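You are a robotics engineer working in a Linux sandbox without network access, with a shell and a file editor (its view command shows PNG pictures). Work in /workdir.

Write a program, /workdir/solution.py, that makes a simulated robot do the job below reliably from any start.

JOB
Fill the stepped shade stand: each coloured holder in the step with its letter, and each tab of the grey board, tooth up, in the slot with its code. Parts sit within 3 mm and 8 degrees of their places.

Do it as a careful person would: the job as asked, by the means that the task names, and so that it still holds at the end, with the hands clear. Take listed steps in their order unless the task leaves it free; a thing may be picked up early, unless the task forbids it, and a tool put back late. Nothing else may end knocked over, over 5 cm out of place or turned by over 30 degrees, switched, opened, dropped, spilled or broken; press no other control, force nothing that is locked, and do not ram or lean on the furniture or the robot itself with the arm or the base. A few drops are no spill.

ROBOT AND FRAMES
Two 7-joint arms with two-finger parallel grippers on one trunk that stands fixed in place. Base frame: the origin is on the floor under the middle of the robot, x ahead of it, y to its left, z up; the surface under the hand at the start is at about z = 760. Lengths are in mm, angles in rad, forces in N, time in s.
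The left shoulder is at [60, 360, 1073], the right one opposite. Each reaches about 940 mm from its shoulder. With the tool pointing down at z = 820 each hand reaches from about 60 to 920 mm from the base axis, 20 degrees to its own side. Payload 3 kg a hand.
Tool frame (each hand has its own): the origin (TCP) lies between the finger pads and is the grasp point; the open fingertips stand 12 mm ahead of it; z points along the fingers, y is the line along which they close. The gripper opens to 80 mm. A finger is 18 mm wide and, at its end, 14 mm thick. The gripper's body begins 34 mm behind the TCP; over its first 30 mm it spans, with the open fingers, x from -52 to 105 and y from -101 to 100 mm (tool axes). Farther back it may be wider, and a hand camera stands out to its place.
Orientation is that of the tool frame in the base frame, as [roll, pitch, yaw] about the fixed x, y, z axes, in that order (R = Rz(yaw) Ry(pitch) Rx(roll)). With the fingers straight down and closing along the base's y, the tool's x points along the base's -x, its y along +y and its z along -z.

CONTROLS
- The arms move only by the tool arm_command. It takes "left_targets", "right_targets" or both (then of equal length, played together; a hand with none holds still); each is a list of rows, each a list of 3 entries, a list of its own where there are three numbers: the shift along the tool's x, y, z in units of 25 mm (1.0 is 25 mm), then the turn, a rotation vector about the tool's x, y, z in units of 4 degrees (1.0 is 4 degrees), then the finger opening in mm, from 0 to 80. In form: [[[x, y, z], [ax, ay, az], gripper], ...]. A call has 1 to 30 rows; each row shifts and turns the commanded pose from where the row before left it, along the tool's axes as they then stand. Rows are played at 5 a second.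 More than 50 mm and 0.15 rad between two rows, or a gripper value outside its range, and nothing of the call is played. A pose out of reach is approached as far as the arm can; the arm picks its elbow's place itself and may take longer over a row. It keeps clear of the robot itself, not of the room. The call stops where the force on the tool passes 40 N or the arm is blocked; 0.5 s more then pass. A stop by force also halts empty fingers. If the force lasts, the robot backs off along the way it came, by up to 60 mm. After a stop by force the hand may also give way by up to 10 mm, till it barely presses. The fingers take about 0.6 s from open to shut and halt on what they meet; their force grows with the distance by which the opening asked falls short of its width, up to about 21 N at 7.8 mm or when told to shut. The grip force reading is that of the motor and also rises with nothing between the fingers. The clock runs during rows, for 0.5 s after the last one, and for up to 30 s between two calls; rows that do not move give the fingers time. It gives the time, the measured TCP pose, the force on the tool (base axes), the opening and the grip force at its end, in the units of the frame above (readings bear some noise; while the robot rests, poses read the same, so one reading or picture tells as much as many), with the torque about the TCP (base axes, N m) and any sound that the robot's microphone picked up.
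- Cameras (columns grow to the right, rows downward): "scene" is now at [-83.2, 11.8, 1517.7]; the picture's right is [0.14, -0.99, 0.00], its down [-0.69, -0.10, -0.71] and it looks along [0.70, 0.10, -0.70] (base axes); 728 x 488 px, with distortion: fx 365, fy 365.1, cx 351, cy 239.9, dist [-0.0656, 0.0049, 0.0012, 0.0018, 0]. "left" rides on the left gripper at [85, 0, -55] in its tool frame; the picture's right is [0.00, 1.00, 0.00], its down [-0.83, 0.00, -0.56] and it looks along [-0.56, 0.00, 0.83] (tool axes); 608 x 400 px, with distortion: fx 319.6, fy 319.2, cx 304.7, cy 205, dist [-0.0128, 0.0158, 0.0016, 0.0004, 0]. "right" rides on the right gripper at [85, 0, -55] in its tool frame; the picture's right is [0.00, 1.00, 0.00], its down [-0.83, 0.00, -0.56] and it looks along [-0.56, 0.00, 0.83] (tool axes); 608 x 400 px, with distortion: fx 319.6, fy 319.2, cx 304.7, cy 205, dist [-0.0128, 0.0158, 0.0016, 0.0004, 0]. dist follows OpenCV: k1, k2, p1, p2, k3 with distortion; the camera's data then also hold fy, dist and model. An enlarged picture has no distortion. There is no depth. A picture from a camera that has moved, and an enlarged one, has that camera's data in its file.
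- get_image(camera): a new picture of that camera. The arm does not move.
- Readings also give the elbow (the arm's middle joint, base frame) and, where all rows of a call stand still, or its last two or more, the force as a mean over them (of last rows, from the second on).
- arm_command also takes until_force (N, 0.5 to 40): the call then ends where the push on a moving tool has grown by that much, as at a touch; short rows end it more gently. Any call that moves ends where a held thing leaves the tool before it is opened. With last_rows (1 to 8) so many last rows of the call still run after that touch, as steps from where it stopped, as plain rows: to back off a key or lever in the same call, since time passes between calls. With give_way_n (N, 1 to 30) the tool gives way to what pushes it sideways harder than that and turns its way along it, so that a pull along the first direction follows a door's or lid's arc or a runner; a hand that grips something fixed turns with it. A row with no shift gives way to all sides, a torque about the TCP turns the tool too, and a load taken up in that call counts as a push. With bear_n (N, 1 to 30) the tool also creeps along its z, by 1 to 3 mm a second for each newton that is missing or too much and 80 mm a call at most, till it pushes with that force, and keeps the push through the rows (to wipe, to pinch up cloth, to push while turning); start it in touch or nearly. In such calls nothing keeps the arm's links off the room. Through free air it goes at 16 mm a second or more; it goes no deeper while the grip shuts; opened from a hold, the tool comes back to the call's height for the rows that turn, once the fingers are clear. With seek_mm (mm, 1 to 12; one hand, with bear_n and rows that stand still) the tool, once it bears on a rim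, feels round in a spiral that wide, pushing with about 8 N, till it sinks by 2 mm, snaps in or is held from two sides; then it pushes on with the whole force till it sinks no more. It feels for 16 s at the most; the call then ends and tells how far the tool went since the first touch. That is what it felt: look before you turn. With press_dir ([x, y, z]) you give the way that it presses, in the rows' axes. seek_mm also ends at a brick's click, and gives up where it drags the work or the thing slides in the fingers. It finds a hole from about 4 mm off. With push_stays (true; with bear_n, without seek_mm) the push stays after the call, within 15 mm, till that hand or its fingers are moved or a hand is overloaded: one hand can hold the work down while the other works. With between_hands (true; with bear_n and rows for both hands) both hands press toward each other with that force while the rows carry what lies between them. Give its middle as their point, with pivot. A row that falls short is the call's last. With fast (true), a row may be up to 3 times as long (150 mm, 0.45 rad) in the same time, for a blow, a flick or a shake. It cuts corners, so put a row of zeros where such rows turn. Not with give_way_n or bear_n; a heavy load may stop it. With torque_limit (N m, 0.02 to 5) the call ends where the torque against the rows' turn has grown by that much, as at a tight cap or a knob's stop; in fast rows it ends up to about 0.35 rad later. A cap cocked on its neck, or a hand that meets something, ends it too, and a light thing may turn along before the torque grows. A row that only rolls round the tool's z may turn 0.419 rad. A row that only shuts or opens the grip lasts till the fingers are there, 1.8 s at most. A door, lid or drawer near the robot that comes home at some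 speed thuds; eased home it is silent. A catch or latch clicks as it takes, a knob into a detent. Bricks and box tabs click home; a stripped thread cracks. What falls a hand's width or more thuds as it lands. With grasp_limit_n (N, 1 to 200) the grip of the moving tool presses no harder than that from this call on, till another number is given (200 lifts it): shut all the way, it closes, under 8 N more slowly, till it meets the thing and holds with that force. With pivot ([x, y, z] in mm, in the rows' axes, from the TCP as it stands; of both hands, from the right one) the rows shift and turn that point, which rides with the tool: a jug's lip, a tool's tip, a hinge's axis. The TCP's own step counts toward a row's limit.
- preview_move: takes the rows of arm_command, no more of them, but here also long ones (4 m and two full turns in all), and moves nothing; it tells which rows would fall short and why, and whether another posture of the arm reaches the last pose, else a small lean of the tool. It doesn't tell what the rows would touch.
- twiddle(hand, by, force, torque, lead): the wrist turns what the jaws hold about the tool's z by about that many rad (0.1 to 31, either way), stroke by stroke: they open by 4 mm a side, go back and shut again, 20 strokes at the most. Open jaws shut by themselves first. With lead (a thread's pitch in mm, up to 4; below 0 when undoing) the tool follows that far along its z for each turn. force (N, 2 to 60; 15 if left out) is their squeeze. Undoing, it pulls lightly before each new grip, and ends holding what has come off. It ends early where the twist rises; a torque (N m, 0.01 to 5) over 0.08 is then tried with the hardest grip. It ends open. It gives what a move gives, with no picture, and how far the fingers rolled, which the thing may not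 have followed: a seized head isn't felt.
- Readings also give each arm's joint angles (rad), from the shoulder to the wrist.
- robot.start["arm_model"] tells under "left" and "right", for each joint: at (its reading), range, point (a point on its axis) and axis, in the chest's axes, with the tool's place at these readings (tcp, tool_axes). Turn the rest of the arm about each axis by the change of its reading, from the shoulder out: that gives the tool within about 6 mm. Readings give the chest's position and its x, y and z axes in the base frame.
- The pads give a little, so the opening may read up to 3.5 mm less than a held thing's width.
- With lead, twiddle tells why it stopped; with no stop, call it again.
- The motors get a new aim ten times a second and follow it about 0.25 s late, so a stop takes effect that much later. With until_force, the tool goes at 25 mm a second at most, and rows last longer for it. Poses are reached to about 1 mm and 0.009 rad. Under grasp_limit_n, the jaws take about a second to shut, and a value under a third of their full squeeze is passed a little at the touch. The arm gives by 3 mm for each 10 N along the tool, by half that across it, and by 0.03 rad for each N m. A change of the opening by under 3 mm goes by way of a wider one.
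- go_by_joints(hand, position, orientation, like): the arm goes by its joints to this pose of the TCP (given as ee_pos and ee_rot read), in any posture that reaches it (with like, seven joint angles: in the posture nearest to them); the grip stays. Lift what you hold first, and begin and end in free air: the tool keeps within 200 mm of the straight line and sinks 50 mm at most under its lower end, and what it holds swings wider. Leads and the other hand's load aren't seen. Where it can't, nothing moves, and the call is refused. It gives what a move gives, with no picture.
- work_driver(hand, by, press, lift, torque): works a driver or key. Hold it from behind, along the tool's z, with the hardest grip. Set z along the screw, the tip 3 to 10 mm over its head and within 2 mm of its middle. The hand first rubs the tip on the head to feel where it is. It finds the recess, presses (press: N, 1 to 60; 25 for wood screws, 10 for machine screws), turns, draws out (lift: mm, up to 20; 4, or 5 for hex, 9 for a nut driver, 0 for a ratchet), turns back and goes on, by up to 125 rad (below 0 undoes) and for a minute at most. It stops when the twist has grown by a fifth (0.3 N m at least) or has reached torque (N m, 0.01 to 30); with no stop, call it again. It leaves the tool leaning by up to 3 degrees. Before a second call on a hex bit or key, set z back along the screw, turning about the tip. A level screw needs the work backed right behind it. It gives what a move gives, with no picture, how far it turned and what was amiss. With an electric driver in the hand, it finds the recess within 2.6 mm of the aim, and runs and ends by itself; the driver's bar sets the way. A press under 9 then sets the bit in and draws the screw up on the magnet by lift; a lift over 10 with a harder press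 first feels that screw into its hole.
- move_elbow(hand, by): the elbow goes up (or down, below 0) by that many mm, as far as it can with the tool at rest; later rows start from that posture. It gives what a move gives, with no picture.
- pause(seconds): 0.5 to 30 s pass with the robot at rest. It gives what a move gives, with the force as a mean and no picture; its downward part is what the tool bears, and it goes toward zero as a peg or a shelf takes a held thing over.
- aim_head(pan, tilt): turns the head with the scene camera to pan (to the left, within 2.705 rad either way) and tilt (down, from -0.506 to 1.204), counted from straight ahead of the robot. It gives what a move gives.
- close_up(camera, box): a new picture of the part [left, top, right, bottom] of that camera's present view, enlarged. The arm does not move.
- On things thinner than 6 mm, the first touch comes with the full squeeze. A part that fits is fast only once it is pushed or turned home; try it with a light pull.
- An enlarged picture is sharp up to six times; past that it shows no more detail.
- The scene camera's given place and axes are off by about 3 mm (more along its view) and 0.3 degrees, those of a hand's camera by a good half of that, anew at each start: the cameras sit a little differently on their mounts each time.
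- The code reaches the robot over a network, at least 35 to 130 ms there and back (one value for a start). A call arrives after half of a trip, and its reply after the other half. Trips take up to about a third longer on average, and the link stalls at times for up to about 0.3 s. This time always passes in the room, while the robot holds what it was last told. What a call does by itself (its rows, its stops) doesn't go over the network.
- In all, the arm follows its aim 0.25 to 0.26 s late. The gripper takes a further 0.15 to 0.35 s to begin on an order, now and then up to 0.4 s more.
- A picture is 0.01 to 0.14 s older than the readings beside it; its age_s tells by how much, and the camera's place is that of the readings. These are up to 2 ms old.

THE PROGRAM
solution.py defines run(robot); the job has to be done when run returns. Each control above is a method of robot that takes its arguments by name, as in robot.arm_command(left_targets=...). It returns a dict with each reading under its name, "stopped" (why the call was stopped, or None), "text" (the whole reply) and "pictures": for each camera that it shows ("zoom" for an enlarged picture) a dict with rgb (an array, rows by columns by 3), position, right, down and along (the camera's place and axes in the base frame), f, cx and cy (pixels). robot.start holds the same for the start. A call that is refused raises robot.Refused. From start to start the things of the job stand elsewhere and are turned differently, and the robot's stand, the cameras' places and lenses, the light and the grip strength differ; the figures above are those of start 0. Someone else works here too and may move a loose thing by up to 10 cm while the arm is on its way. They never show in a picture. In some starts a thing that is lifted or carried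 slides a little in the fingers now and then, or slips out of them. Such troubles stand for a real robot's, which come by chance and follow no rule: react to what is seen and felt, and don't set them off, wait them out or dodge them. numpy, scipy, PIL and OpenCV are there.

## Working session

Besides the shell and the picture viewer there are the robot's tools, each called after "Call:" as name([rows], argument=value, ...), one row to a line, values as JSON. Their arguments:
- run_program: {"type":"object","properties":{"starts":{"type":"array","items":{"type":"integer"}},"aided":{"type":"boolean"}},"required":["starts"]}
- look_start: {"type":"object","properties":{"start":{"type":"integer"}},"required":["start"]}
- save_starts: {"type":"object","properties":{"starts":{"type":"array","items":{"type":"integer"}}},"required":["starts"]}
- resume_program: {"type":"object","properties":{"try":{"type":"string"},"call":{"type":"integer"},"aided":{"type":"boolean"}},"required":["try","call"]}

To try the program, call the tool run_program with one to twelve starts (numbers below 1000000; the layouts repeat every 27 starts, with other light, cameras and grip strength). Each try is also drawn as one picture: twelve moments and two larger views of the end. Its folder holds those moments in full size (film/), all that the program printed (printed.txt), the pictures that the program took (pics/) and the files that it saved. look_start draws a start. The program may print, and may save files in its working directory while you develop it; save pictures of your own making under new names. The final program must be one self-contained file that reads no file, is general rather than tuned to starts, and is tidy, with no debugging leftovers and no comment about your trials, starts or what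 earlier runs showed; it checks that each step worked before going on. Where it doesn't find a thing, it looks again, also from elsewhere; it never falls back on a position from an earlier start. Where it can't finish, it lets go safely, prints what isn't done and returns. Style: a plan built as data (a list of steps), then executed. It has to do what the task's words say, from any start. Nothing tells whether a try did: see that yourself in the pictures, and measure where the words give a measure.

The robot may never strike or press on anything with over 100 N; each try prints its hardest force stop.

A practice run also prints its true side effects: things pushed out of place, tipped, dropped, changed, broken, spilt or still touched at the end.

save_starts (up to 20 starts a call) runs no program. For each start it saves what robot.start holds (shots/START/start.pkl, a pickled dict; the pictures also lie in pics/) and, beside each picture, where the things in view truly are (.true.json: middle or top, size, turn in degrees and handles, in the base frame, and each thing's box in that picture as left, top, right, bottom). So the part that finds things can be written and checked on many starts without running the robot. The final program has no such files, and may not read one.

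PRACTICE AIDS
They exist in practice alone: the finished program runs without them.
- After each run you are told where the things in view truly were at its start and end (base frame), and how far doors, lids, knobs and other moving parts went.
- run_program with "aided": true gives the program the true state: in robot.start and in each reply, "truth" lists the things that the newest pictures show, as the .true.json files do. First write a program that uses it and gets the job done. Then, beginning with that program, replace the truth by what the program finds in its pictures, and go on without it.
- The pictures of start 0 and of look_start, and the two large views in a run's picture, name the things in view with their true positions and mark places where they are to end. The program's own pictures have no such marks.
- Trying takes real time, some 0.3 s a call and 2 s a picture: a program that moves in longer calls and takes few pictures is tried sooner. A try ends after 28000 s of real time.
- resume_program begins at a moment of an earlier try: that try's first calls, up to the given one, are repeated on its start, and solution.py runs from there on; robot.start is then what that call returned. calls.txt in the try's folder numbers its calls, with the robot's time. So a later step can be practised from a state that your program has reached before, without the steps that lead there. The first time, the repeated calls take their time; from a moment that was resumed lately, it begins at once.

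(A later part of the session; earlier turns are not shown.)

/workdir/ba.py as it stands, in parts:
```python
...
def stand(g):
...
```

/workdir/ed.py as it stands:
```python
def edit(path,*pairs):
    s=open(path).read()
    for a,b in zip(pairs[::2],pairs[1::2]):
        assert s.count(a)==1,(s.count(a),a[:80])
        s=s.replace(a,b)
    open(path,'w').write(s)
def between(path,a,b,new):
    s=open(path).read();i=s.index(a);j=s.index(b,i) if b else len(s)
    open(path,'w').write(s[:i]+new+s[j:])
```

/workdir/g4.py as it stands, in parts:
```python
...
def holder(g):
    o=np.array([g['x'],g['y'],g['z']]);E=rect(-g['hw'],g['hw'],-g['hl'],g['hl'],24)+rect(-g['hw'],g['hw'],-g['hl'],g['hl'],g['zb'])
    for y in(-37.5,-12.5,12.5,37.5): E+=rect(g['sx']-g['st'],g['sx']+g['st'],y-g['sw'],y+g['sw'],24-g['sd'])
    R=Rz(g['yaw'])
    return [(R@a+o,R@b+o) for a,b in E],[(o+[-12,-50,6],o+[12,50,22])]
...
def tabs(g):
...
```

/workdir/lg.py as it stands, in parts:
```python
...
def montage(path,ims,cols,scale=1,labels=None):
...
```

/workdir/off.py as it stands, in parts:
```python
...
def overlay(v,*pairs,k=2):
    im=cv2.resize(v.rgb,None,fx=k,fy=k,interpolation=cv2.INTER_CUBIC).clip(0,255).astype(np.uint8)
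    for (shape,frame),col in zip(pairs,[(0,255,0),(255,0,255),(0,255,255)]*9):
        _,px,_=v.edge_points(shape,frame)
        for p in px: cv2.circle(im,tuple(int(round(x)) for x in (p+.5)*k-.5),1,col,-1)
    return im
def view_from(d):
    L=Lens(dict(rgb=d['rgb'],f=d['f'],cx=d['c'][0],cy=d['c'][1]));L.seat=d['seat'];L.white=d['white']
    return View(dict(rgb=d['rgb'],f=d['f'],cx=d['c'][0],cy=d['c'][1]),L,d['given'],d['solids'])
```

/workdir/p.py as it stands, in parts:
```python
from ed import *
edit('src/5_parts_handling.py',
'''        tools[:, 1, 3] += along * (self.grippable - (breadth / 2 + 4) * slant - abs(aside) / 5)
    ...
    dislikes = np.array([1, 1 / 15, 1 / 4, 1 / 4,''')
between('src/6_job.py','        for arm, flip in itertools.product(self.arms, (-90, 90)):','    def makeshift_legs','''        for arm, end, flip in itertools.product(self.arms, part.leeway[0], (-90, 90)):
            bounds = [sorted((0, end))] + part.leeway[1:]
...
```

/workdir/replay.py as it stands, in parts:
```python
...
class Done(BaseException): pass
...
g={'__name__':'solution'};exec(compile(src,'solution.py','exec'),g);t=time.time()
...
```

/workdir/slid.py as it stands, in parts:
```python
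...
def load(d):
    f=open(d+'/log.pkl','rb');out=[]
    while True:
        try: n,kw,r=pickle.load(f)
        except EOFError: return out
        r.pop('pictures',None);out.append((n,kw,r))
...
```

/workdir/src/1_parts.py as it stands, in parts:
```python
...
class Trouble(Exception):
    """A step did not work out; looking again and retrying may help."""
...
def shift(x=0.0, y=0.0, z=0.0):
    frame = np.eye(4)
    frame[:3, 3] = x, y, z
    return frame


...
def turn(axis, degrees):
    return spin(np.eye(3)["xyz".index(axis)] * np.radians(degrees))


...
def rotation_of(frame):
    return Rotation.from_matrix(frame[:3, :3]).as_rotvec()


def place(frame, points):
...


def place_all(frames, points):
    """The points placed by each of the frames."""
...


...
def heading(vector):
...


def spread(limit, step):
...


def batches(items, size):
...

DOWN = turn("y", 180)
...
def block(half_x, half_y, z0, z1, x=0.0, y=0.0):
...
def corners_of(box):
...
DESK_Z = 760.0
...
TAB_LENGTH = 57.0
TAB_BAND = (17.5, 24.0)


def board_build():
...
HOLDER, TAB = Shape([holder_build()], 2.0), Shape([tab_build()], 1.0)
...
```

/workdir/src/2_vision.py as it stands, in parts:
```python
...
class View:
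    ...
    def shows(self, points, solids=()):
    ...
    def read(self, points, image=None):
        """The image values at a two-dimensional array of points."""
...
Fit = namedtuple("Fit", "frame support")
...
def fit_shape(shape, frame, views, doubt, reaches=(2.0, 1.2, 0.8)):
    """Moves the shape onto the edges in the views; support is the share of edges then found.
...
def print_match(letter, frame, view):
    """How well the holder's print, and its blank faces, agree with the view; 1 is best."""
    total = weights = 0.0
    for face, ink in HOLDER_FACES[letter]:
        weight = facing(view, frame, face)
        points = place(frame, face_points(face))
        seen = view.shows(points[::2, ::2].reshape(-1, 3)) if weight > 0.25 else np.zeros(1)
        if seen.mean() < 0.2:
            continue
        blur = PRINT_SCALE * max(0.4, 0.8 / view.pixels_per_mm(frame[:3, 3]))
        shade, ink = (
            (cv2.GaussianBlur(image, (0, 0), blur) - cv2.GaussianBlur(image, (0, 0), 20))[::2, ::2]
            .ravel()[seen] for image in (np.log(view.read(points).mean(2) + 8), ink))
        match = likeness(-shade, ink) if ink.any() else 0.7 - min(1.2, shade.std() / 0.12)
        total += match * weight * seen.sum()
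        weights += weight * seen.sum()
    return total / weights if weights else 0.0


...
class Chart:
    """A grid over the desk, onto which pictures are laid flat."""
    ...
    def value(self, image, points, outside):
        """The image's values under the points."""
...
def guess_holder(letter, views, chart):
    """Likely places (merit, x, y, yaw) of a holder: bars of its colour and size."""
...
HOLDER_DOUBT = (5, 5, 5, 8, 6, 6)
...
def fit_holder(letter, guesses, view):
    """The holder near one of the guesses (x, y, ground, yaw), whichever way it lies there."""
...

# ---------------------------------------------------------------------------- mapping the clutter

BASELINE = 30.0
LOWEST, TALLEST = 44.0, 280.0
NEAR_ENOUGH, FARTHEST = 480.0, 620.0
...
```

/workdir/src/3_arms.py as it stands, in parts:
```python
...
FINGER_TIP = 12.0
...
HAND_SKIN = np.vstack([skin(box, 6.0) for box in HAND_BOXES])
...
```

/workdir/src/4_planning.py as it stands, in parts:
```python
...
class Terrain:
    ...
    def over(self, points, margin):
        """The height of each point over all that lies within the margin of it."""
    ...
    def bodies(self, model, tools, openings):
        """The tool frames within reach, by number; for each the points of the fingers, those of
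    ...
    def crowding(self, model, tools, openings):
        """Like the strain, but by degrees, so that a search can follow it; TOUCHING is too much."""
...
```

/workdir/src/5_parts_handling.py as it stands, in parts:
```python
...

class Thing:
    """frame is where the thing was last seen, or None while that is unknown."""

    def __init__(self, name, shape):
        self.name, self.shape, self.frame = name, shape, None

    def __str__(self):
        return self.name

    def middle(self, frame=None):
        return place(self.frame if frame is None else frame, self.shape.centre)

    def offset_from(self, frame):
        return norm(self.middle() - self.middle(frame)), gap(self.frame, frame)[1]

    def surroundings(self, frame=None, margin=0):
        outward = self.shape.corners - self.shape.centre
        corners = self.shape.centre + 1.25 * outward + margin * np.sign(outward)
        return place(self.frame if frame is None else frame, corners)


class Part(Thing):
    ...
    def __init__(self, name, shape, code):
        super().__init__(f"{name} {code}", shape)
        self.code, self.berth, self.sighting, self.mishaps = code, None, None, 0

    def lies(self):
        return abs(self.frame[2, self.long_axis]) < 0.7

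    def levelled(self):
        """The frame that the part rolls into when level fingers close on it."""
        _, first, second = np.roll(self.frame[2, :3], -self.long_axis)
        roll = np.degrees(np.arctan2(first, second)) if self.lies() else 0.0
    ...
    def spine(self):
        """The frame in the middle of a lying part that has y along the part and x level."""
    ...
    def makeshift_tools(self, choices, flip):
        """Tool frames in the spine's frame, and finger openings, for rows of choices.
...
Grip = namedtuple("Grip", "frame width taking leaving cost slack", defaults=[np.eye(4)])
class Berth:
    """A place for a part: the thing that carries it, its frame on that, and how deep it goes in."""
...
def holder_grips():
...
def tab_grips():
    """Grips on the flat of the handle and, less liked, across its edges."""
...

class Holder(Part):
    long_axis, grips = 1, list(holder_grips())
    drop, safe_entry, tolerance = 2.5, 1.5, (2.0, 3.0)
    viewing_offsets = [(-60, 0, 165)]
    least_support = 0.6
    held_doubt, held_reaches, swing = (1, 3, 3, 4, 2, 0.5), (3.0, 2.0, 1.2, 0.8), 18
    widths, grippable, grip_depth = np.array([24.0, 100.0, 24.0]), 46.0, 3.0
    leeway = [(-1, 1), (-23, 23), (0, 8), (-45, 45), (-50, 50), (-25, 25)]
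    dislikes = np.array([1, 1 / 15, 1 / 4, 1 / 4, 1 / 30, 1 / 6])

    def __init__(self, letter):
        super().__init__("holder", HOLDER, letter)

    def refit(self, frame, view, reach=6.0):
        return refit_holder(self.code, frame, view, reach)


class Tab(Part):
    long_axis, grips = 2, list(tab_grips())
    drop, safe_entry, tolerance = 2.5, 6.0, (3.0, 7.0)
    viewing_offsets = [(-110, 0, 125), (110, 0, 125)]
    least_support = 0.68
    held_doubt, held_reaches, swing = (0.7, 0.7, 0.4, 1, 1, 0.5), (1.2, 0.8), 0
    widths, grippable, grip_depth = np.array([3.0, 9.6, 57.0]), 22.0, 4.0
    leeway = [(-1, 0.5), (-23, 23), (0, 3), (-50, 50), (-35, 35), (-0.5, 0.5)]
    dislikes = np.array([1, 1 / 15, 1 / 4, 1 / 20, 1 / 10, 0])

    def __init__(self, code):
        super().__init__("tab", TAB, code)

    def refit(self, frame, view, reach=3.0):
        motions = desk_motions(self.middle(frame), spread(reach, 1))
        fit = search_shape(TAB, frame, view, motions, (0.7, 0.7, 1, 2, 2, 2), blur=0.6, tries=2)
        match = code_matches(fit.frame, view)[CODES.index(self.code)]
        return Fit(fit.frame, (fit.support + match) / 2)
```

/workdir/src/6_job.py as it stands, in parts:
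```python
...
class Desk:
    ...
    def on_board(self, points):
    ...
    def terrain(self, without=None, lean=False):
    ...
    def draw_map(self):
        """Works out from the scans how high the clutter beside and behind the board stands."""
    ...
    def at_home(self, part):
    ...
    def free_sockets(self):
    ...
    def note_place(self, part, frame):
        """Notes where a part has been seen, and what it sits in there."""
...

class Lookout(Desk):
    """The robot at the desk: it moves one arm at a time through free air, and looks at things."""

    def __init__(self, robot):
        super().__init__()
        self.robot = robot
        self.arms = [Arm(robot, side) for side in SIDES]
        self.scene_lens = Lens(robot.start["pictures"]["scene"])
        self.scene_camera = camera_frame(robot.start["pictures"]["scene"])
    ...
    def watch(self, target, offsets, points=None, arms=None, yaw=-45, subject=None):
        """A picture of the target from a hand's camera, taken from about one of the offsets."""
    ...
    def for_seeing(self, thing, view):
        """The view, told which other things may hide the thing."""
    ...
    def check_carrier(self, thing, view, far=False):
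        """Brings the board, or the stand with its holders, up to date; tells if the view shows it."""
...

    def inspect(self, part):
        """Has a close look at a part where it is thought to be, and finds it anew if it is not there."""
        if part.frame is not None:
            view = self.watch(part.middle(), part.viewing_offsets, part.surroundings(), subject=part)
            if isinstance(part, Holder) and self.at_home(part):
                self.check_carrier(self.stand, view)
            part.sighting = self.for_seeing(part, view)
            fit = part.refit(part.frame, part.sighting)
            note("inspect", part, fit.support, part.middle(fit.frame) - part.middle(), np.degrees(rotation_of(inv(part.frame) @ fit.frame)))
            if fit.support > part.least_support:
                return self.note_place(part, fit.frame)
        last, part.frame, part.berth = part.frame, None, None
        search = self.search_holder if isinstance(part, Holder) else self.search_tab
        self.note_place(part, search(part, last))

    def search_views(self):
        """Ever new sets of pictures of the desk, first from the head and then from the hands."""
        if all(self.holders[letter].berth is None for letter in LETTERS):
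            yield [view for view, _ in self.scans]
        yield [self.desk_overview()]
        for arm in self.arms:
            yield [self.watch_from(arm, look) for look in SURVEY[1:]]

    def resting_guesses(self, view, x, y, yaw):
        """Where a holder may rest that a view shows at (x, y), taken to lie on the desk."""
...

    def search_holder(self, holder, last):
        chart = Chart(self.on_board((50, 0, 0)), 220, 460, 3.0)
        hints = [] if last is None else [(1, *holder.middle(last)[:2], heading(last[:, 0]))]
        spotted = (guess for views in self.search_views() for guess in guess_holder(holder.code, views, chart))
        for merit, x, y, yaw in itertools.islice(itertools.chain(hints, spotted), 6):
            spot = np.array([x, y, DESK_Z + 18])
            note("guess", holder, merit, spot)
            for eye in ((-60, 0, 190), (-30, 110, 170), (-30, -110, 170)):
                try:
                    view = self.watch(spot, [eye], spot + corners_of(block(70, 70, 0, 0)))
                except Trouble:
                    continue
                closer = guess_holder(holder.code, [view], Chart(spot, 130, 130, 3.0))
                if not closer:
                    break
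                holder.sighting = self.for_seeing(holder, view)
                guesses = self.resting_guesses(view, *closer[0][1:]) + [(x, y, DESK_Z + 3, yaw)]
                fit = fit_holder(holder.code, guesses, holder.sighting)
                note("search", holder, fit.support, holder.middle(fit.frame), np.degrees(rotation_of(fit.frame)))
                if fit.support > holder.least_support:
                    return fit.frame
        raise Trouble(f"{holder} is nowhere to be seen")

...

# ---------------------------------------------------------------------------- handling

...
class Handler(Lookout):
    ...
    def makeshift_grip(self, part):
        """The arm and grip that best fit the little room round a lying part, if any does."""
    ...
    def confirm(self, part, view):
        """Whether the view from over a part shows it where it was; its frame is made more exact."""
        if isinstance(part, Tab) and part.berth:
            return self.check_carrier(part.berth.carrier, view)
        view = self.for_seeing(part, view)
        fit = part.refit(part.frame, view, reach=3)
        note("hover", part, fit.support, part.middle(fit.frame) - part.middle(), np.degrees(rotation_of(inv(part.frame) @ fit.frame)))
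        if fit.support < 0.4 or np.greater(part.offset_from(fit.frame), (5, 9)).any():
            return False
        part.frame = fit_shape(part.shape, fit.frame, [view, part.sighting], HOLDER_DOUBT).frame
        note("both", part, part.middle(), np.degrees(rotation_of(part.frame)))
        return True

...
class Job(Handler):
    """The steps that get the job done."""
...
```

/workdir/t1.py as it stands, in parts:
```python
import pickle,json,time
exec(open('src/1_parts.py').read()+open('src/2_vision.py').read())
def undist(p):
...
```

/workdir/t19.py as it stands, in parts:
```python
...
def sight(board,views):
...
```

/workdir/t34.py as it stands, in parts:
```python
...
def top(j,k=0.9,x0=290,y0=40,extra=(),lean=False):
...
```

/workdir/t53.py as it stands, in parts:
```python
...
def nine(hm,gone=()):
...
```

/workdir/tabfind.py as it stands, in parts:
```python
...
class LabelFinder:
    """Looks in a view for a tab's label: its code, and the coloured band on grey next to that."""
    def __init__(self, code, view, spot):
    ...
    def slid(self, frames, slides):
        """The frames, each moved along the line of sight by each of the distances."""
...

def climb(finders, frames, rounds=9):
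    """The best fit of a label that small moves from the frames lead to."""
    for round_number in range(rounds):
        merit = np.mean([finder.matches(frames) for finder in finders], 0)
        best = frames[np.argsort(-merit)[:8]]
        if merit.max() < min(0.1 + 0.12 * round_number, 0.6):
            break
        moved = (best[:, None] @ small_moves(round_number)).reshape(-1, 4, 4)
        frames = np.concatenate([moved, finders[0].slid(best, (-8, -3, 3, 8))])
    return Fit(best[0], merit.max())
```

```bash
cd /workdir; export OMP_NUM_THREADS=1; cat fake.py | head -40; cat > t59.py <<'E'
exec(open('t53.py').read().split("if __name__=='__main__':\n  ims")[0])
def usemap(j,run):
    maps=np.load(f'runs/{run}/heights.npy');chart=Chart(j.chart.xy.mean((0,1)),399,621,3.0)
    j.grounds=[np.float32(DESK_Z+chart.value(h,j.chart.xy,0)) for h in maps]
if __name__=='__main__':
  ims=[]
  for run in ('020_start171','020_start198'):
    j,h=nine(0);usemap(j,run);ims+=[top(j,1.8,230,-30,lean=l) for l in (0,1)]
  lg.montage('v/a.png',ims,2,.8)
E
python3 t59.py
```

```text
# kinematic stand-in for planner tests
exec(open('off.py').read())
import os
def note(*a):
    if VERB and a[0]!="map": print('    ',' '.join(str(np.round(np.asarray(x,float),1).tolist()) if isinstance(x,(np.ndarray,float,np.floating)) else str(x) for x in a))
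VERB=False
class FR:
    Refused=KeyError
def truth(s):
    T={}
    for c in ('scene','left','right'):
        for t in json.load(open(f'shots/{s}/pics/000_{c}.true.json'))['things']: T[(t['name'],str(t.get('centre')))]=t
    return list(T.values())
def make(s,hm=None):
    r=FR();r.start=pickle.load(open(f'shots/{s}/start.pkl','rb'));T=truth(s)
    j=Job(r);B=j.board.frame=j.stand.frame=true_board({'truth':T});j.chart=Chart(place(B,(60,0,0)),400,620,1.0)
    x,y,_=np.moveaxis(place(inv(B),j.chart.at(760)),-1,0);g=np.zeros(x.shape,np.float32)
    for cx,cy,rr,h in [(48,-353,41,245),(156,-271,52,140),(167,-122,26,66),(147,-155,24,100),(171,-163,9,115),(258,-41,60,70)]: g[np.hypot(x-cx,y-cy)<rr]=h
    j.grounds=[g+760]*2
    if hm!='ideal':
        F=sorted(glob.glob('exp/scan_*'));Bs,S=pickle.load(open(F[s%len(F) if hm is None else int(hm)],'rb'))
        class V: pass
        for q in S:
            v=V();v.frame=B@inv(Bs)@q['frame'];j.scans.append((v,q['cloud'][norm(q['cloud'],axis=1)<FARTHEST]))
        j.draw_map()
    for l,(x,z) in zip('ABC',STEPS): j.homes[j.holders[l]]=Berth(j.stand,shift(x,0,z),6.)
    for c,f in zip('C3 A1 B4 B2 C4 A2 A3 C2 B1 C1 A4 B3'.split(),j.sockets): j.note_place(j.tabs[c],f.frame)
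    j.H=[t for t in T if t['name']=='tab holder']
    return j
def show(legs):
    o=''
    for a,g,b in legs:
        ln=np.degrees(np.arcsin(g.frame[1,2] if g.width!=9.6 else g.frame[0,2]));o+=(a.side[0] if g.width!=9.6 else a.side[0].upper())+(f'{ln:+.0f}' if abs(ln)>1 else '')+(f'@{g.frame[1,3]:.0f}' if abs(g.frame[1,3])>1 else '')
    return o
if __name__=='__main__':
  for s in map(int,sys.argv[1:]):
    j=make(s,os.environ.get('HM'));t=time.time()
    H=sorted(j.H,key=lambda h:h['centre'][1]);H=[H[0],H[2],H[1]]
    out=[]
    for flip in (0,180):
```

View /workdir/v/a.png

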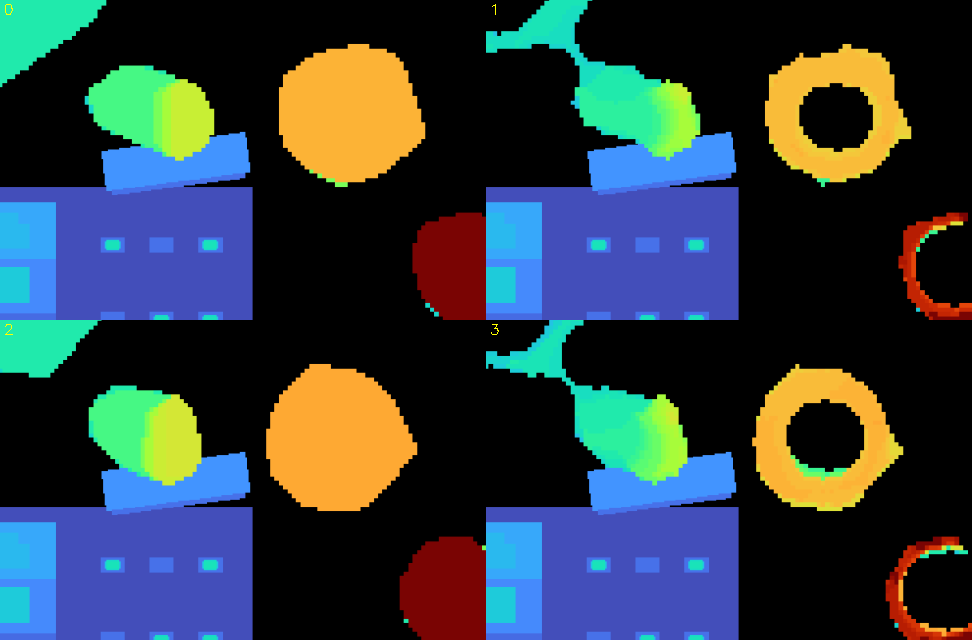

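```bash
cd /workdir; cat replay.py; cat off.py; cat ed.py
```

```text
# replay.py rundir [solution file]: feeds the logged replies to the program again
import sys,os,time,resource,pickle,cv2,threading,collections
d=os.path.abspath(sys.argv[1]);src=open(sys.argv[2] if len(sys.argv)>2 else d+'/solution.py').read();F=open(d+'/log.pkl','rb')
class Done(BaseException): pass
def nxt():
    try: n,kw,r=pickle.load(F)
    except EOFError: raise Done('end')
    if r.get('pictures'): r['pictures']={k:dict(p,rgb=cv2.imdecode(p['rgb'],1)) for k,p in r['pictures'].items()}
    return n,kw,r
class R:
    class Refused(Exception): pass
    start=nxt()[2];k=0
    def __getattr__(s,name):
        def call(**kw):
            s.k+=1;n,_,r=nxt()
            if n!=name: raise Done(f'diverged at {s.k}: {name} for {n}')
            if 'refused' in r: raise s.Refused(r['refused'])
            return r
        return call
os.makedirs('/tmp/replay',exist_ok=True);os.chdir('/tmp/replay');open('notes.txt','w').close()
g={'__name__':'solution'};exec(compile(src,'solution.py','exec'),g);t=time.time()
peak=collections.Counter();spent=collections.Counter();main=threading.get_ident()
def sampler():
    while True:
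        while f:
            if f.f_code.co_filename=='solution.py': names.append(f.f_code.co_name)
            f=f.f_back
        for n in set(names): peak[n]=max(peak[n],rss);spent[n]+=1
threading.Thread(target=sampler,daemon=True).start()
print('base',resource.getrusage(resource.RUSAGE_SELF).ru_maxrss//1024)
try: g['run'](R())
except Done as e: print('done',e)
print(time.time()-t,'s, max rss',resource.getrusage(resource.RUSAGE_SELF).ru_maxrss//1024)
print([(n,v,spent[n]//100) for n,v in peak.most_common(60) if spent[n]>50])
import pickle,json,time,glob,lg,sys
exec(''.join(open(p).read() for p in sorted(glob.glob('src/[0-9]*.py'))))
def note(*a): pass
np.set_printoptions(suppress=True,precision=2,linewidth=170)
def views_of(d):
    L=lg.load(d);st=L[0][2]
    lens={k:Lens(st['pictures'][k]) for k in ('scene','left','right')}
    V={k:[] for k in lens};last=st;A={}
    for i,(n,kw,r) in enumerate(L):
        if 'left_ee_pos' in r: last=r
        if n=='close_up' and 'pictures' in r:
            k=kw['camera'];sol=[];P=None
            if k!='scene':
                P=shift(*last[k+'_ee_pos']);P[:3,:3]=Rotation.from_euler('xyz',last[k+'_ee_rot']).as_matrix();sol=[(P,gripper_boxes(last[k+'_gripper_width'])[len(HAND_BOXES):])]
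            v=View(r['pictures']['zoom'],lens[k],camera_frame(r['pictures']['zoom']) if P is None else P@CAMERA_MOUNT,sol);v.tool=P;v.call=i;v.truth=r.get('truth');V[k].append(v);A[i]=v
    V['all']=A
    return st,lens,V
def true_board(st):
    tabs=np.array([t['centre'] for t in st['truth'] if t['name']=='sample tab']);c=(tabs.min(0)+tabs.max(0))/2-[34,0,28]
    return shift(c[0],c[1],766)
def overlay(v,*pairs,k=2):
    im=cv2.resize(v.rgb,None,fx=k,fy=k,interpolation=cv2.INTER_CUBIC).clip(0,255).astype(np.uint8)
    for (shape,frame),col in zip(pairs,[(0,255,0),(255,0,255),(0,255,255)]*9):
        _,px,_=v.edge_points(shape,frame)
        for p in px: cv2.circle(im,tuple(int(round(x)) for x in (p+.5)*k-.5),1,col,-1)
    return im
def view_from(d):
    L=Lens(dict(rgb=d['rgb'],f=d['f'],cx=d['c'][0],cy=d['c'][1]));L.seat=d['seat'];L.white=d['white']
    return View(dict(rgb=d['rgb'],f=d['f'],cx=d['c'][0],cy=d['c'][1]),L,d['given'],d['solids'])
def edit(path,*pairs):
    s=open(path).read()
    for a,b in zip(pairs[::2],pairs[1::2]):
        assert s.count(a)==1,(s.count(a),a[:80])
        s=s.replace(a,b)
    open(path,'w').write(s)
def between(path,a,b,new):
    s=open(path).read();i=s.index(a);j=s.index(b,i) if b else len(s)
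    open(path,'w').write(s[:i]+new+s[j:])
```

```bash
cd /workdir; export OMP_NUM_THREADS=1; cat > snap.py <<'E'
# snap.py rundir "step title": replays up to that step and saves the state
import sys
title=sys.argv.pop(2)
exec(open('replay.py').read().split("peak=")[0])
old=g['attempt']
def attempt(job,step):
    if step.title==title:
        fr=lambda p:(p.frame,None if p.berth is None else 'home' if p.berth is job.homes[p] else job.sockets.index(p.berth))
        pickle.dump(dict(start=R.start,board=job.board.frame,stand=job.stand.frame,mid=job.chart.xy.mean((0,1)),edges=getattr(job,'edges',None),scans=[(v.frame,c) for v,c in job.scans],
          lens={a.side:(a.lens.seat,a.lens.white) for a in job.arms},parts={p.name:fr(p) for p in job.parts},steps={l:job.homes[h].local for l,h in job.holders.items()}),open('/workdir/exp/snap_'+os.path.basename(d)+'.pkl','wb'))
        raise Done('saved')
    return old(job,step)
g['attempt']=attempt
try: g['run'](R())
except Done as e: print(d,e,time.time()-t)
E
cat >> off.py <<'E'
def restore(name):
    S=pickle.load(open(f'exp/snap_{name}.pkl','rb'))
    class R: start=S['start'];Refused=KeyError
    j=Job(R());j.board.frame,j.stand.frame=S['board'],S['stand'];j.chart=Chart(S['mid'],400,620,1.0)
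    class V: pass
    for f,c in S['scans']: v=V();v.frame=f;j.scans.append((v,c))
    j.draw_map()
    for a in j.arms: a.lens.seat,a.lens.white=S['lens'][a.side]
    for l,h in j.holders.items(): j.homes[h]=Berth(j.stand,S['steps'][l],6.)
    for p in j.parts:
        p.frame,b=S['parts'][p.name];p.berth=None if b is None else j.homes[p] if b=='home' else j.sockets[b]
    return j
E
(python3 snap.py runs/020_start171 "seat holder A" & python3 snap.py runs/020_start198 "seat holder A"; wait)
```

```text
/workdir/runs/020_start171 saved 105.61546993255615
/workdir/runs/020_start198 saved 105.85445761680603
```

```bash
cd /workdir; export OMP_NUM_THREADS=1; cat > t60.py <<'E'
exec(open('t53.py').read().split("if __name__=='__main__':\n  ims")[0])
def nine2(name,gone):
    j=restore(name);h=j.holders['C']
    for o in j.holders.values():
        if o is not h: j.note_place(o,j.homes[o].frame)
    for c,t in j.tabs.items():
        if c[0]=='A': j.note_place(t,j.homes[t].frame)
    for c in gone: j.tabs[c].frame=None
    return j,h
def note(*a):
    if a[0]=='makeshift' and a[4]<70: print('   ',a[2],a[3],round(a[4],1),a[5])
if __name__=='__main__':
  for g in (46,50,53):
    Holder.grippable=g;Holder.leeway[3]=(-20,20)
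    for name in sys.argv[1:]:
        j,h=nine2(name,['B3','C1']);print(g,name);j.makeshift_grip(h)
E
(python3 t60.py 020_start171 > /tmp/a & python3 t60.py 020_start198 > /tmp/b; wait); cat /tmp/a /tmp/b
```

```text
46 020_start171
50 020_start171
53 020_start171
    right 90 67.9 [  0.99   1.88   7.74  -0.1  -20.25 -13.17]
46 020_start198
50 020_start198
    right 90 25.4 [  0.97   3.02   7.81  10.12 -25.89  -1.85]
53 020_start198
    right -90 32.0 [  0.99   2.13   7.49  13.59 -14.26  -6.28]
    right 90 12.0 [  0.99  19.47   7.37  10.03 -26.47   0.36]
```

```bash
cd /workdir; export OMP_NUM_THREADS=1; cat > t61.py <<'E'
exec(open('t60.py').read().split("if __name__=='__main__':\n  for g")[0])
Holder.grippable=52
for name in sys.argv[1:]:
  j,h=nine2(name,['B3','C1']);T=j.terrain(h,lean=True);sp=h.spine();B=inv(j.board.frame)
  print(name,place(B,h.middle()),place(B@sp,(0,50,0)))
  rng=np.random.default_rng(0);N=6000
  C=np.c_[np.ones(N),rng.uniform(-23,23,N),rng.uniform(4,10,N),rng.uniform(-5,22,N),rng.uniform(-40,-5,N),rng.uniform(-15,15,N)]
  for arm in j.arms:
   for flip in (-90,90):
    tools,op=h.makeshift_tools(C,flip);tools=sp@tools
    room=np.concatenate([T.room(place_all(b,HAND_SKIN),1) for b in batches(tools,200)])
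    ks=np.argsort(-room)[:200];c=T.crowding(arm.model,tools[ks],op[ks]);k=ks[c.argmin()]
    ch,f,b,st=T.bodies(arm.model,tools[k:k+1],op[k:k+1])
    print(arm.side,flip,(room>1).sum(),c.min().round(1),C[k])
    if len(ch):
      for nm,p,m,hh in (('fing',f[0],1,.4),('bulk',b[0],2,1)):
        bad=T.over(p,m)<hh
        if bad.any(): print('    ',nm,bad.sum(),place(B,p[bad]).mean(0),np.flatnonzero(bad)[[0,-1]],len(HAND_SKIN))
E
(python3 t61.py 020_start171 > /tmp/a & python3 t61.py 020_start198 > /tmp/b; wait); cat /tmp/a /tmp/b
```

```text
020_start171 [ 115.39 -152.4     8.49] [ 108.59 -102.87    8.69]
left -90 50 61.9 [  1.    -5.21   8.91  -3.56 -10.86 -14.56]
     fing 54 [ 139.62 -102.52   44.59] [125 975] 3692
left 90 352 69.6 [  1.   -22.99   9.28  -0.1  -36.61 -12.97]
     fing 51 [176.47 -92.43  34.68] [ 812 1009] 3692
right -90 50 11.9 [  1.    20.71   9.87  20.67 -16.59  -5.52]
right 90 352 6.7 [  1.     5.26   8.65  12.79 -27.59  -0.19]
020_start198 [ 115.55 -152.12    7.42] [ 108.81 -102.58    7.71]
left -90 51 12.2 [  1.     0.29   8.79   0.12 -15.27 -11.61]
left 90 350 57.5 [  1.    17.76   9.7   -3.57 -27.04  -1.95]
     fing 7 [ 143.24 -108.84   29.59] [ 936 1261] 3692
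right -90 51 11.2 [  1.    21.74   9.58  17.14 -16.43  -4.37]
right 90 350 3.0 [  1.    -0.78   9.79  10.59 -26.46  -3.03]
```

```bash
cd /workdir; for r in runs/020_start*; do awk -v r=$r '/makeshift/{ if (!best || $7+0<best) {best=$7+0; l=$0} } / leg /{ if (l) print r, l; l=""; best=0 } /TROUBLE/{l=""; best=0}' $r/notes.txt; done | cut -c10-140; cat exp/e5.py
```

```text
start166 [101 t218.0] makeshift holder A left -90 16.43 [-0.15, -7.23, 7.58, -27.11, 40.96, -18.78]
start168 [103 t221.8] makeshift holder A left -90 400.65 [-0.03, 0.19, 0.45, -0.72, -1.38, 1.63]
start169 [100 t231.1] makeshift holder A left -90 402.46 [-0.94, 1.1, 4.09, -0.36, 8.39, 0.37]
start171 [213 t510.0] makeshift holder C left -90 151.04 [-0.03, -19.88, 6.42, -0.05, -35.68, -5.51]
start171 [220 t560.8] makeshift holder C left -90 151.09 [-0.01, -20.21, 4.37, 0.08, -38.57, -6.33]
start171 [236 t623.1] makeshift holder C left -90 150.71 [-0.0, -17.39, 0.36, 0.02, -42.62, -2.99]
start171 [250 t670.6] makeshift holder C left -90 150.96 [-0.02, -22.02, 1.74, -0.25, -44.57, -4.43]
start180 [175 t426.3] makeshift holder C left -90 401.51 [-0.27, 0.05, 0.86, 0.7, 4.56, -4.18]
start188 [99 t237.8] makeshift holder A left -90 4.51 [-0.99, -3.58, 0.52, 0.48, 44.58, 7.16]
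start198 [99 t221.1] makeshift holder A left -90 11.47 [-0.42, 0.23, 2.86, -23.47, -29.82, 14.9]
start198 [235 t596.0] makeshift holder C left -90 151.26 [-0.02, -11.44, 5.0, -0.59, -36.91, -9.11]
start198 [249 t658.7] makeshift holder C left -90 413.81 [-0.08, 5.24, 2.33, 0.3, -4.14, -3.5]
start198 [265 t711.7] makeshift holder C left -90 413.81 [-0.08, 5.24, 2.33, 0.3, -4.14, -3.5]
_rng = np.random.default_rng()
_put = Handler.put
def _drop_put(self, arm, berth):
    part = self.held
    if not isinstance(part, Tab) or _rng.random() < 0.45:
        return _put(self, arm, berth)
    goal = raised(berth.frame @ self.grip.frame, berth.depth + 10)
    carried = np.vstack([both_fingers(FINGER_SKIN, 3), place(inv(self.grip.frame), part.shape.skin)])
    frames, _ = self.terrain(part).route(arm.model, [arm.aim, goal], carried)
    arm.move(frames[:_rng.integers(1, len(frames) + 1)], wait=1)
    spot = (arm.pose @ inv(self.grip.frame))[:3, 3]
    self.held = None
    arm.set_fingers(20.0)
    self.robot.pause(seconds=1)
    part.frame, part.mishaps = None, 100
    note("DROP", part, spot)
    spot[2] = DESK_Z + 20
    for eye in ((-15, 0, 190), (-110, 0, 160), (0, 100, 165), (0, -100, 165), (100, 0, 165)):
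        with contextlib.suppress(Trouble):
            self.watch(spot, [eye], spot + corners_of(block(55, 55, 0, 0)))
            note("DROPVIEW", part)
    self.tabs.pop(part.code); self.parts.remove(part)
    raise KeyError
Handler.put = _drop_put
_bring = Handler.bring
def _quiet(self, part, berth):
    with contextlib.suppress(KeyError):
        _bring(self, part, berth)
Handler.bring = _quiet
PLAN = PLAN[:[s.title for s in PLAN].index("check the work") + 1] + [Step("wide", Job.search_carriers, (), False)]
```

```bash
cd /workdir; cat > mk.py <<'E'
import sys,re,glob
for r in sys.argv[1:]:
    best=None
    for l in open(r+'/notes.txt'):
        w=l.split()
        if w[2]=='makeshift':
            if best is None or float(w[7])<best[0]: best=(float(w[7]),' '.join(w[3:]))
        elif w[2] in('leg','TROUBLE'):
            if best and best[0]<40: print(r[5:],best[1])
            best=None
E
python3 mk.py runs/019* runs/020*
```

```text
019_start139 holder A right -90 3.62 [-0.79, -13.33, 0.37, -0.9, 49.77, -0.6]
020_start166 holder A right -90 2.83 [-0.99, -1.25, 0.05, -0.12, 45.45, 0.81]
020_start168 holder A right 90 5.64 [-0.77, 21.01, 0.17, 1.48, -16.75, -7.1]
020_start169 holder A right 90 9.24 [-0.96, -2.36, 3.22, -9.94, 10.58, 12.4]
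020_start171 holder C left 90 39.42 [1.0, -7.28, 5.91, 44.17, -26.38, 3.81]
020_start171 holder C right 90 30.51 [0.98, -8.03, 5.31, 44.21, -29.02, -1.97]
020_start180 holder C right -90 8.43 [0.09, -0.19, 2.6, -7.99, 37.78, -16.52]
020_start188 holder A left -90 4.51 [-0.99, -3.58, 0.52, 0.48, 44.58, 7.16]
020_start198 holder A right 90 2.6 [0.94, -1.06, 0.06, 0.13, -43.89, -0.46]
020_start198 holder C right 90 36.89 [0.89, -4.91, 6.61, 39.42, -27.0, -2.46]
```

```bash
cd /workdir; export OMP_NUM_THREADS=1; cat > t62.py <<'E'
import lg,cv2,numpy as np
L=lg.load('runs/020_start166');idx=[i for i,(n,kw,r) in enumerate(L) if n=='close_up' and kw['camera']=='left'][:15:3]
print(idx)
ims=[L[i][2]['pictures']['zoom']['rgb'] for i in idx[3:5]]
lg.montage('v/a.png',ims,2,1)
E
python3 t62.py; cat t57.py
```

```text
[7, 13, 20, 26, 32]
exec(open('off.py').read());exec(open('tabfind.py').read())
C=pickle.load(open('exp/drops.pkl','rb'));ims=[];lab=[];out={}
for i,c in enumerate(C):
    T=np.array([t['centre'] for t in c['truth'] if t['name']=='sample tab']);spot=np.r_[c['spot'][:2],780];s='';best=(-1,)
    for k,d in enumerate(c['views']):
        v=view_from(d);t=time.time();G,m=LabelFinder(c['code'],v,spot).guess();out[i,k]=(m,G)
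        if G is None: s+=' | -         ';continue
        ray=place(G,TAB.centre)-v.eye;ray/=norm(ray);off=norm(np.cross(T-v.eye,ray),axis=1)
        s+=f' | {m:.2f} t{off.argmin():<2}{off.min():3.0f}'
        if m>best[0]: best=(m,v,G,k)
    print(i,c['code'],s,round(time.time()-t,1),flush=True);ims.append(overlay(best[1],(TAB,best[2]),k=1));lab.append(f"{i} {c['code']} v{best[3]} {best[0]:.2f}")
pickle.dump(out,open('exp/guess.pkl','wb'));lg.montage('v/a.png',ims,5,.45,lab)
```

View /workdir/v/a.png

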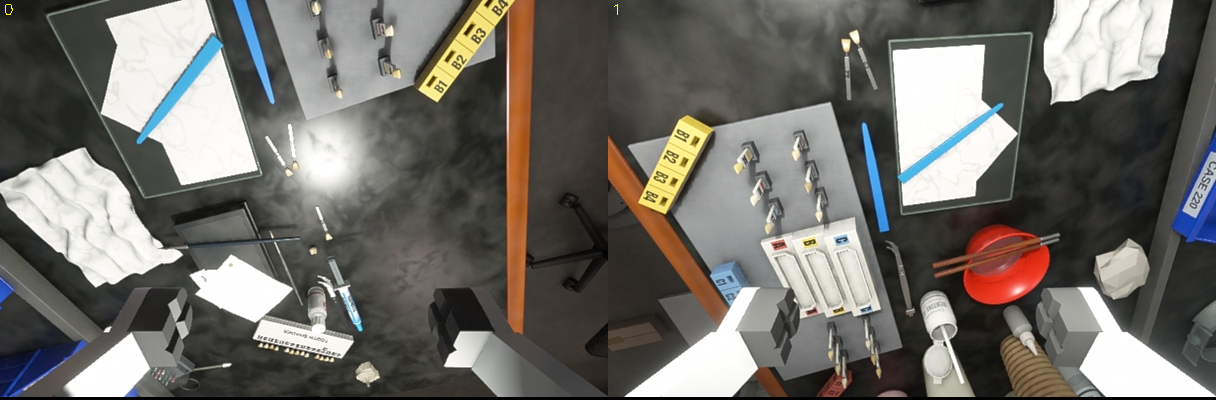

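```bash
cd /workdir; export OMP_NUM_THREADS=1; cp -r src src_020; cat > e1.py <<'E'
from ed import *
t=open('tabfind.py').read()
edit('src/2_vision.py','# ---------------------------------------------------------------------------- mapping the clutter',t.rstrip()+'\n\n\n# ---------------------------------------------------------------------------- mapping the clutter',
 'return total / weights if weights else 0.0','return total / weights if weights else 0.4')
edit('src/5_parts_handling.py',
 '''        self.code, self.berth, self.sighting, self.mishaps = code, None, None, 0
''','''        self.code, self.berth, self.sighting = code, None, None
        self.mishaps = self.vain_searches = 0
''',
 '''    def lies(self):
        return abs(self.frame[2, self.long_axis]) < 0.7
''','''    def lies(self):
        return abs(self.frame[2, self.long_axis]) < 0.7

    def viewing_offsets(self):
        return FROM_ABOVE if self.lies() else FROM_FRONT_OR_BACK
''',
 '''class Thing:
''','''FROM_ABOVE = [(-60, 0, 165)]
FROM_FRONT_OR_BACK = [(-110, 0, 125), (110, 0, 125)]


class Thing:
''',
 '''class Holder(Part):
    long_axis, grips = 1, list(holder_grips())
    drop, safe_entry, tolerance = 2.5, 1.5, (2.0, 3.0)
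    viewing_offsets = [(-60, 0, 165)]
    least_support = 0.6
''','''def righting_grips():
    """Slanted grips with which a lying tab can be set upright; a fingertip's corner is near the ground."""
    for (yaw, width, reach), flip, lean in itertools.product(
            ((0, 9.6, 1.5), (-90, 3.0, 3.6)), (0, 180), (30, 45, 60, 75)):
        slant = turn("y", -lean) @ DOWN
        corner = place(slant, (-9, 0, FINGER_TIP))
        frame = turn("z", yaw) @ shift(*(reach, 0, 35) - corner) @ slant @ turn("z", flip)
        yield Grip(frame, width, width + 10, width + 7, abs(lean - 55) / 15)


class Holder(Part):
    long_axis, grips = 1, list(holder_grips())
    drop, safe_entry, tolerance = 2.5, 1.5, (2.0, 3.0)
    least_support, loose_doubt = 0.6, HOLDER_DOUBT
''',
 '''(0, 8), (-45, 45), (-50, 50), (-25, 25)]''','''(0, 5), (-20, 20), (-50, 50), (-25, 25)]''',
 '''    long_axis, grips = 2, list(tab_grips())
    drop, safe_entry, tolerance = 2.5, 6.0, (3.0, 7.0)
    viewing_offsets = [(-110, 0, 125), (110, 0, 125)]
    least_support = 0.68
''','''    long_axis, upright_grips, lying_grips = 2, list(tab_grips()), list(righting_grips())
    drop, safe_entry, tolerance = 2.5, 6.0, (3.0, 7.0)
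    least_support, loose_doubt = 0.68, (0.5, 1.5, 1.5, 3, 0.7, 0.7)
''',
 '''        super().__init__("tab", TAB, code)
''','''        super().__init__("tab", TAB, code)

    @property
    def grips(self):
        return self.upright_grips + self.lying_grips * bool(self.lies())
''')
between('src/6_job.py','    def inspect(self, part):','    def search_views(self):','''    def sight(self, part, frame, offsets):
        """The part's fit near a frame, from a close look there."""
        view = self.watch(part.middle(frame), offsets, part.surroundings(frame), subject=part)
        if isinstance(part, Holder) and self.at_home(part):
            self.check_carrier(self.stand, view)
            frame = part.frame
        part.sighting = self.for_seeing(part, view)
        fit = part.refit(frame, part.sighting)
        note("inspect", part, fit.support, part.middle(fit.frame) - part.middle(frame), np.degrees(rotation_of(inv(frame) @ fit.frame)))
        return fit

    def inspect(self, part):
        """Has a close look at a part where it is thought to be, and finds it anew if it is not there."""
        if part.frame is not None:
            fit = self.sight(part, part.frame, part.viewing_offsets())
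            if fit.support > part.least_support:
                return self.note_place(part, fit.frame)
        part.berth, frame = None, None
        if part.vain_searches < SEARCHES:
            frame = self.search_holder(part) if isinstance(part, Holder) else self.search_tab(part)
        if frame is None:
            part.frame = None
            part.vain_searches += 1
            raise Trouble(f"{part} is nowhere to be seen")
        self.note_place(part, frame)

''')
between('src/6_job.py','    def search_holder(self, holder, last):','# ---------------------------------------------------------------------------- handling','''    def glances(self, looks, reach):
        """For each of the (spot, offset) looks that a hand can take, the spot and a picture of it."""
        for spot, offset in looks:
            try:
                view = self.watch(spot, [offset], spot + corners_of(block(reach, reach, 0, 0)))
            except Trouble:
                continue
            yield spot, view

    def search_holder(self, holder):
        """The holder's frame, or None. It is looked for where it was, then wherever its colour shows."""
        chart = Chart(self.on_board((50, 0, 0)), 220, 460, 3.0)
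        hints = [] if holder.frame is None else [(1, *holder.middle()[:2], heading(holder.frame[:, 0]))]
        spotted = (guess for views in self.search_views() for guess in guess_holder(holder.code, views, chart))
        for merit, x, y, yaw in itertools.islice(itertools.chain(hints, spotted), 6):
            spot, best = np.array([x, y, DESK_Z + 18]), Fit(None, holder.least_support)
            note("guess", holder, merit, spot)
            for _, view in self.glances(((spot, offset) for offset in SEARCH_OFFSETS[:3]), 80):
                closer = guess_holder(holder.code, [view], Chart(spot, 130, 130, 3.0))
                if not closer:
                    break
                view = self.for_seeing(holder, view)
                guesses = self.resting_guesses(view, *closer[0][1:]) + [(x, y, DESK_Z + 3, yaw)]
                fit = fit_holder(holder.code, guesses, view)
                note("search", holder, fit.support, holder.middle(fit.frame), np.degrees(rotation_of(fit.frame)))
                if fit.support > best.support:
                    best, holder.sighting = fit, view
                if best.support > 0.75:
                    break
                spot[:2] = closer[0][1:3]
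            if best.frame is not None:
                return best.frame
        return None

    def search_tab(self, tab):
        """The tab's frame, or None. It is looked for under where it was lost, then farther and farther off."""
        lost = np.append((self.board.frame if tab.frame is None else tab.frame)[:2, 3], DESK_Z + 20)
        for berth in [self.homes[tab], *self.free_sockets()]:
            if berth.carrier.frame is not None and norm((berth.frame[:3, 3] - lost)[:2]) < 20:
                fit = self.sight(tab, berth.frame, FROM_FRONT_OR_BACK)
                if fit.support > tab.least_support:
                    return fit.frame
        spots = sorted(self.on_board(SEARCH_SPOTS), key=lambda spot: norm(spot - lost))
        looks = [(lost, offset) for offset in SEARCH_OFFSETS]
        for group in batches(spots, 6):
            looks += [(spot, offset) for offset in SEARCH_OFFSETS[1:3] for spot in group]
        for spot, view in self.glances(looks, 65):
            finder = LabelFinder(tab.code, view, spot)
            guess = finder.guess()
            note("label", tab, guess.support, spot)
            frame = self.fix_tab(tab, finder, guess.frame) if guess.support > 0.62 else None
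            if frame is not None:
                return frame
        return None

    def fix_tab(self, tab, finder, guess):
        """The tab's frame if a look from another side bears out the finder's guess, or else None."""
        middle, in_line = tab.middle(guess), finder.slid(guess[None], spread(50, 2))
        before = (finder.view.eye - middle) / norm(finder.view.eye - middle)
        offsets = [offset for offset in SEARCH_OFFSETS if before @ offset < 0.95 * norm(offset)]
        offsets.sort(key=lambda offset: guess[:3, 0] @ offset / norm(offset))
        for _, view in self.glances(((middle, offset) for offset in offsets[:3]), 45):
            label = climb([finder, LabelFinder(tab.code, view, middle)], in_line, patient=True)
            note("label twice", tab, label.support, tab.middle(label.frame))
            if label.support > 0.7:
                views = [self.for_seeing(tab, each) for each in (finder.view, view)]
                tab.sighting = views[1]
                fit = fit_shape(TAB, label.frame, views, (1, 1, 1, 3, 3, 5), reaches=(1.2, 0.8))
                note("tab found", fit.support, tab.middle(fit.frame), fit.frame[2, :3])
                return resting_tab(fit.frame, (DESK_Z, self.board.frame[2, 3]))
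        return None


''')
edit('src/6_job.py','''class Lookout(Desk):''','''SEARCHES = 3
SEARCH_OFFSETS = [(-50, 0, 185), (30, 95, 165), (30, -95, 165), (-115, 0, 155), (105, 0, 160)]
SEARCH_SPOTS = [(x, y, 14) for x in (-95, 10, 115) for y in spread(270, 108)]


class Lookout(Desk):''','[view, part.sighting], HOLDER_DOUBT)','[view, part.sighting], part.loose_doubt)')
edit('src/2_vision.py','def climb(finders, frames, rounds=9):','def climb(finders, frames, patient=False):','for round_number in range(rounds):','for round_number in range(12 if patient else 9):',
 'if merit.max() < min(0.1','if not patient and merit.max() < min(0.1',
 '''    return Fit(best[0], merit.max())
''','''    return Fit(best[0], merit.max())


def resting_tab(frame, grounds):
    """A tab's frame with its front up, or else to the left or the robot (front and back look alike).

    A tab that nearly lies flat on one of the grounds is taken to do so exactly.
    """
    frame = max((frame, frame @ turn("z", 180)), key=lambda f: 0.5 * f[2, 1] - f[2, 0] + 0.3 * f[0, 0])
    x, y, z = place(frame, TAB.centre)
    for ground in grounds:
        if frame[2, 0] < -0.97 and abs(frame[2, 2]) < 0.14 and abs(ground + TAB_REST - z) < 2.5:
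            return (shift(x, y, ground + TAB_REST) @ turn("z", heading(frame[:, 2])) @ turn("y", 90 - TAB_SLANT)
                    @ shift(*-TAB.centre))
    return frame
''')
edit('src/1_parts.py','TAB_BAND = (17.5, 24.0)\n','TAB_BAND = (17.5, 24.0)\nTAB_REST, TAB_SLANT = 2.5, 2.1  # lying flat: the height of its middle, and how the tooth props it up\n')
E
python3 e1.py; cat > t63.py <<'E'
exec(open('off.py').read())
C=pickle.load(open('exp/drops.pkl','rb'));G=pickle.load(open('exp/guess.pkl','rb'));ims=[];lab=[]
for i,c in enumerate(C):
    TT=[t for t in c['truth'] if t['name']=='sample tab'];T=np.array([t['centre'] for t in TT]);spot=np.r_[c['spot'][:2],780]
    V=[view_from(d) for d in c['views']];s=''
    for k,v in enumerate(V):
        m,g=G[i,k]
        if m<0.62: continue
        f=LabelFinder(c['code'],v,spot);mid=place(g,TAB.centre);u=lambda w:(w.eye-mid)/norm(w.eye-mid)
        O=sorted([w for w in V if u(w)@u(v)<0.95],key=lambda w:g[:3,0]@u(w))[:3];ok=False
        for w in O:
            l=climb([f,LabelFinder(c['code'],w,mid)],f.slid(g[None],spread(50,2)),True);s+=f' v{k}:{m:.2f}/{l.support:.2f}'
            if l.support>0.7:
                fit=fit_shape(TAB,l.frame,[v,w],(1,1,1,3,3,5),reaches=(1.2,.8));r=resting_tab(fit.frame,(760,766));e=place(fit.frame,TAB.centre)-T;n=norm(e,axis=1).argmin()
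                s+=f' edges {fit.support:.2f} err {e[n].round(1)} z {place(fit.frame,TAB.centre)[2]:.1f} up {fit.frame[2,:3]} snap {abs(r[2,1])<1e-9}';ok=True
                ims.append(overlay(w,(TAB,r),k=1));lab.append(i);break
        if ok: break
    print(i,c['code'],s,flush=True)
lg.montage('v/a.png',ims,5,.4,lab)
E
python3 t63.py
```

```text
0 A1  v0:0.89/0.83 edges 0.69 err [-0.2 -0.3 -0.4] z 768.6 up [-1.   -0.09  0.01] snap True
1 A3  v0:0.80/0.81 edges 0.88 err [0.1 0.7 0.8] z 812.8 up [-1.   0.1 -0. ] snap False
2 B4  v3:0.68/0.24 v3:0.68/0.45 v3:0.68/0.23
3 B2 
4 B3  v0:0.92/0.83 edges 0.91 err [-0.1  0.   1.1] z 800.1 up [-1.   -0.02  0.  ] snap False
5 A4  v0:0.80/0.78 edges 0.98 err [ 0.1 -0.3  0.6] z 770.6 up [-0.68 -0.74 -0.  ] snap False
6 A2  v0:0.86/0.78 edges 0.88 err [ 0.4 -0.2  1.1] z 794.1 up [-0.32  0.07  0.94] snap False
7 B3  v4:0.84/0.56 v4:0.84/0.30 v4:0.84/0.43
8 B1  v0:0.67/0.22 v0:0.67/-0.21 v0:0.67/0.13 v1:0.67/0.23 v1:0.67/0.23 v1:0.67/0.26 v2:0.64/0.27 v2:0.64/0.24 v2:0.64/-0.25 v4:0.64/0.27 v4:0.64/0.25 v4:0.64/-0.14
9 C1  v3:0.92/0.86 edges 0.94 err [-0.7 -0.6  0.2] z 827.2 up [-0.   -1.    0.01] snap False
10 C2  v1:0.90/0.44 v1:0.90/0.32 v1:0.90/0.28 v4:0.87/0.49 v4:0.87/0.28 v4:0.87/0.28
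11 C3  v0:0.89/0.79 edges 0.85 err [ 0.3 -0.3  1.1] z 773.1 up [-1.   -0.05  0.05] snap False
12 A4  v1:0.79/0.35 v1:0.79/0.36 v1:0.79/0.28 v4:0.67/0.24 v4:0.67/0.43 v4:0.67/0.26
13 A1  v0:0.83/0.79 edges 0.34 err [ 2.9  0.4 -2.9] z 766.1 up [-0.48  0.54  0.69] snap False
14 A3  v0:0.77/0.70 v0:0.77/0.72 edges 0.79 err [ 0.2 -0.3  1.6] z 770.6 up [-0.99  0.03 -0.12] snap True
15 B1  v2:0.64/0.34 v2:0.64/-0.40 v2:0.64/-0.18 v3:0.63/0.25 v3:0.63/0.33 v3:0.63/0.22 v4:0.93/-0.16 v4:0.93/-0.20 v4:0.93/-0.30
16 B2 
17 C2  v0:0.86/0.60 v0:0.86/0.62 v0:0.86/0.71 edges 0.89 err [-0.4 -0.5 -0.3] z 820.7 up [-0.95  0.08 -0.3 ] snap False
18 C4  v0:0.85/0.81 edges 0.71 err [ 0.6 -0.1  0.9] z 770.9 up [-0.64  0.77 -0.02] snap False
19 A3 
20 C1  v1:0.91/-0.25 v1:0.91/-0.37 v1:0.91/-0.27 v4:0.93/0.64 v4:0.93/0.38 v4:0.93/0.37
21 B1  v0:0.66/0.17 v0:0.66/0.16 v0:0.66/-0.07 v1:0.66/0.07 v1:0.66/-0.34 v1:0.66/-0.20 v2:0.63/0.60 v2:0.63/0.26 v2:0.63/0.09 v3:0.70/0.16 v3:0.70/-0.33 v3:0.70/-0.09 v4:0.70/0.46 v4:0.70/0.15 v4:0.70/0.07
22 C2  v1:0.64/0.37 v1:0.64/0.17 v1:0.64/0.19 v4:0.89/-0.19 v4:0.89/-0.22 v4:0.89/-0.23
23 C3 
```

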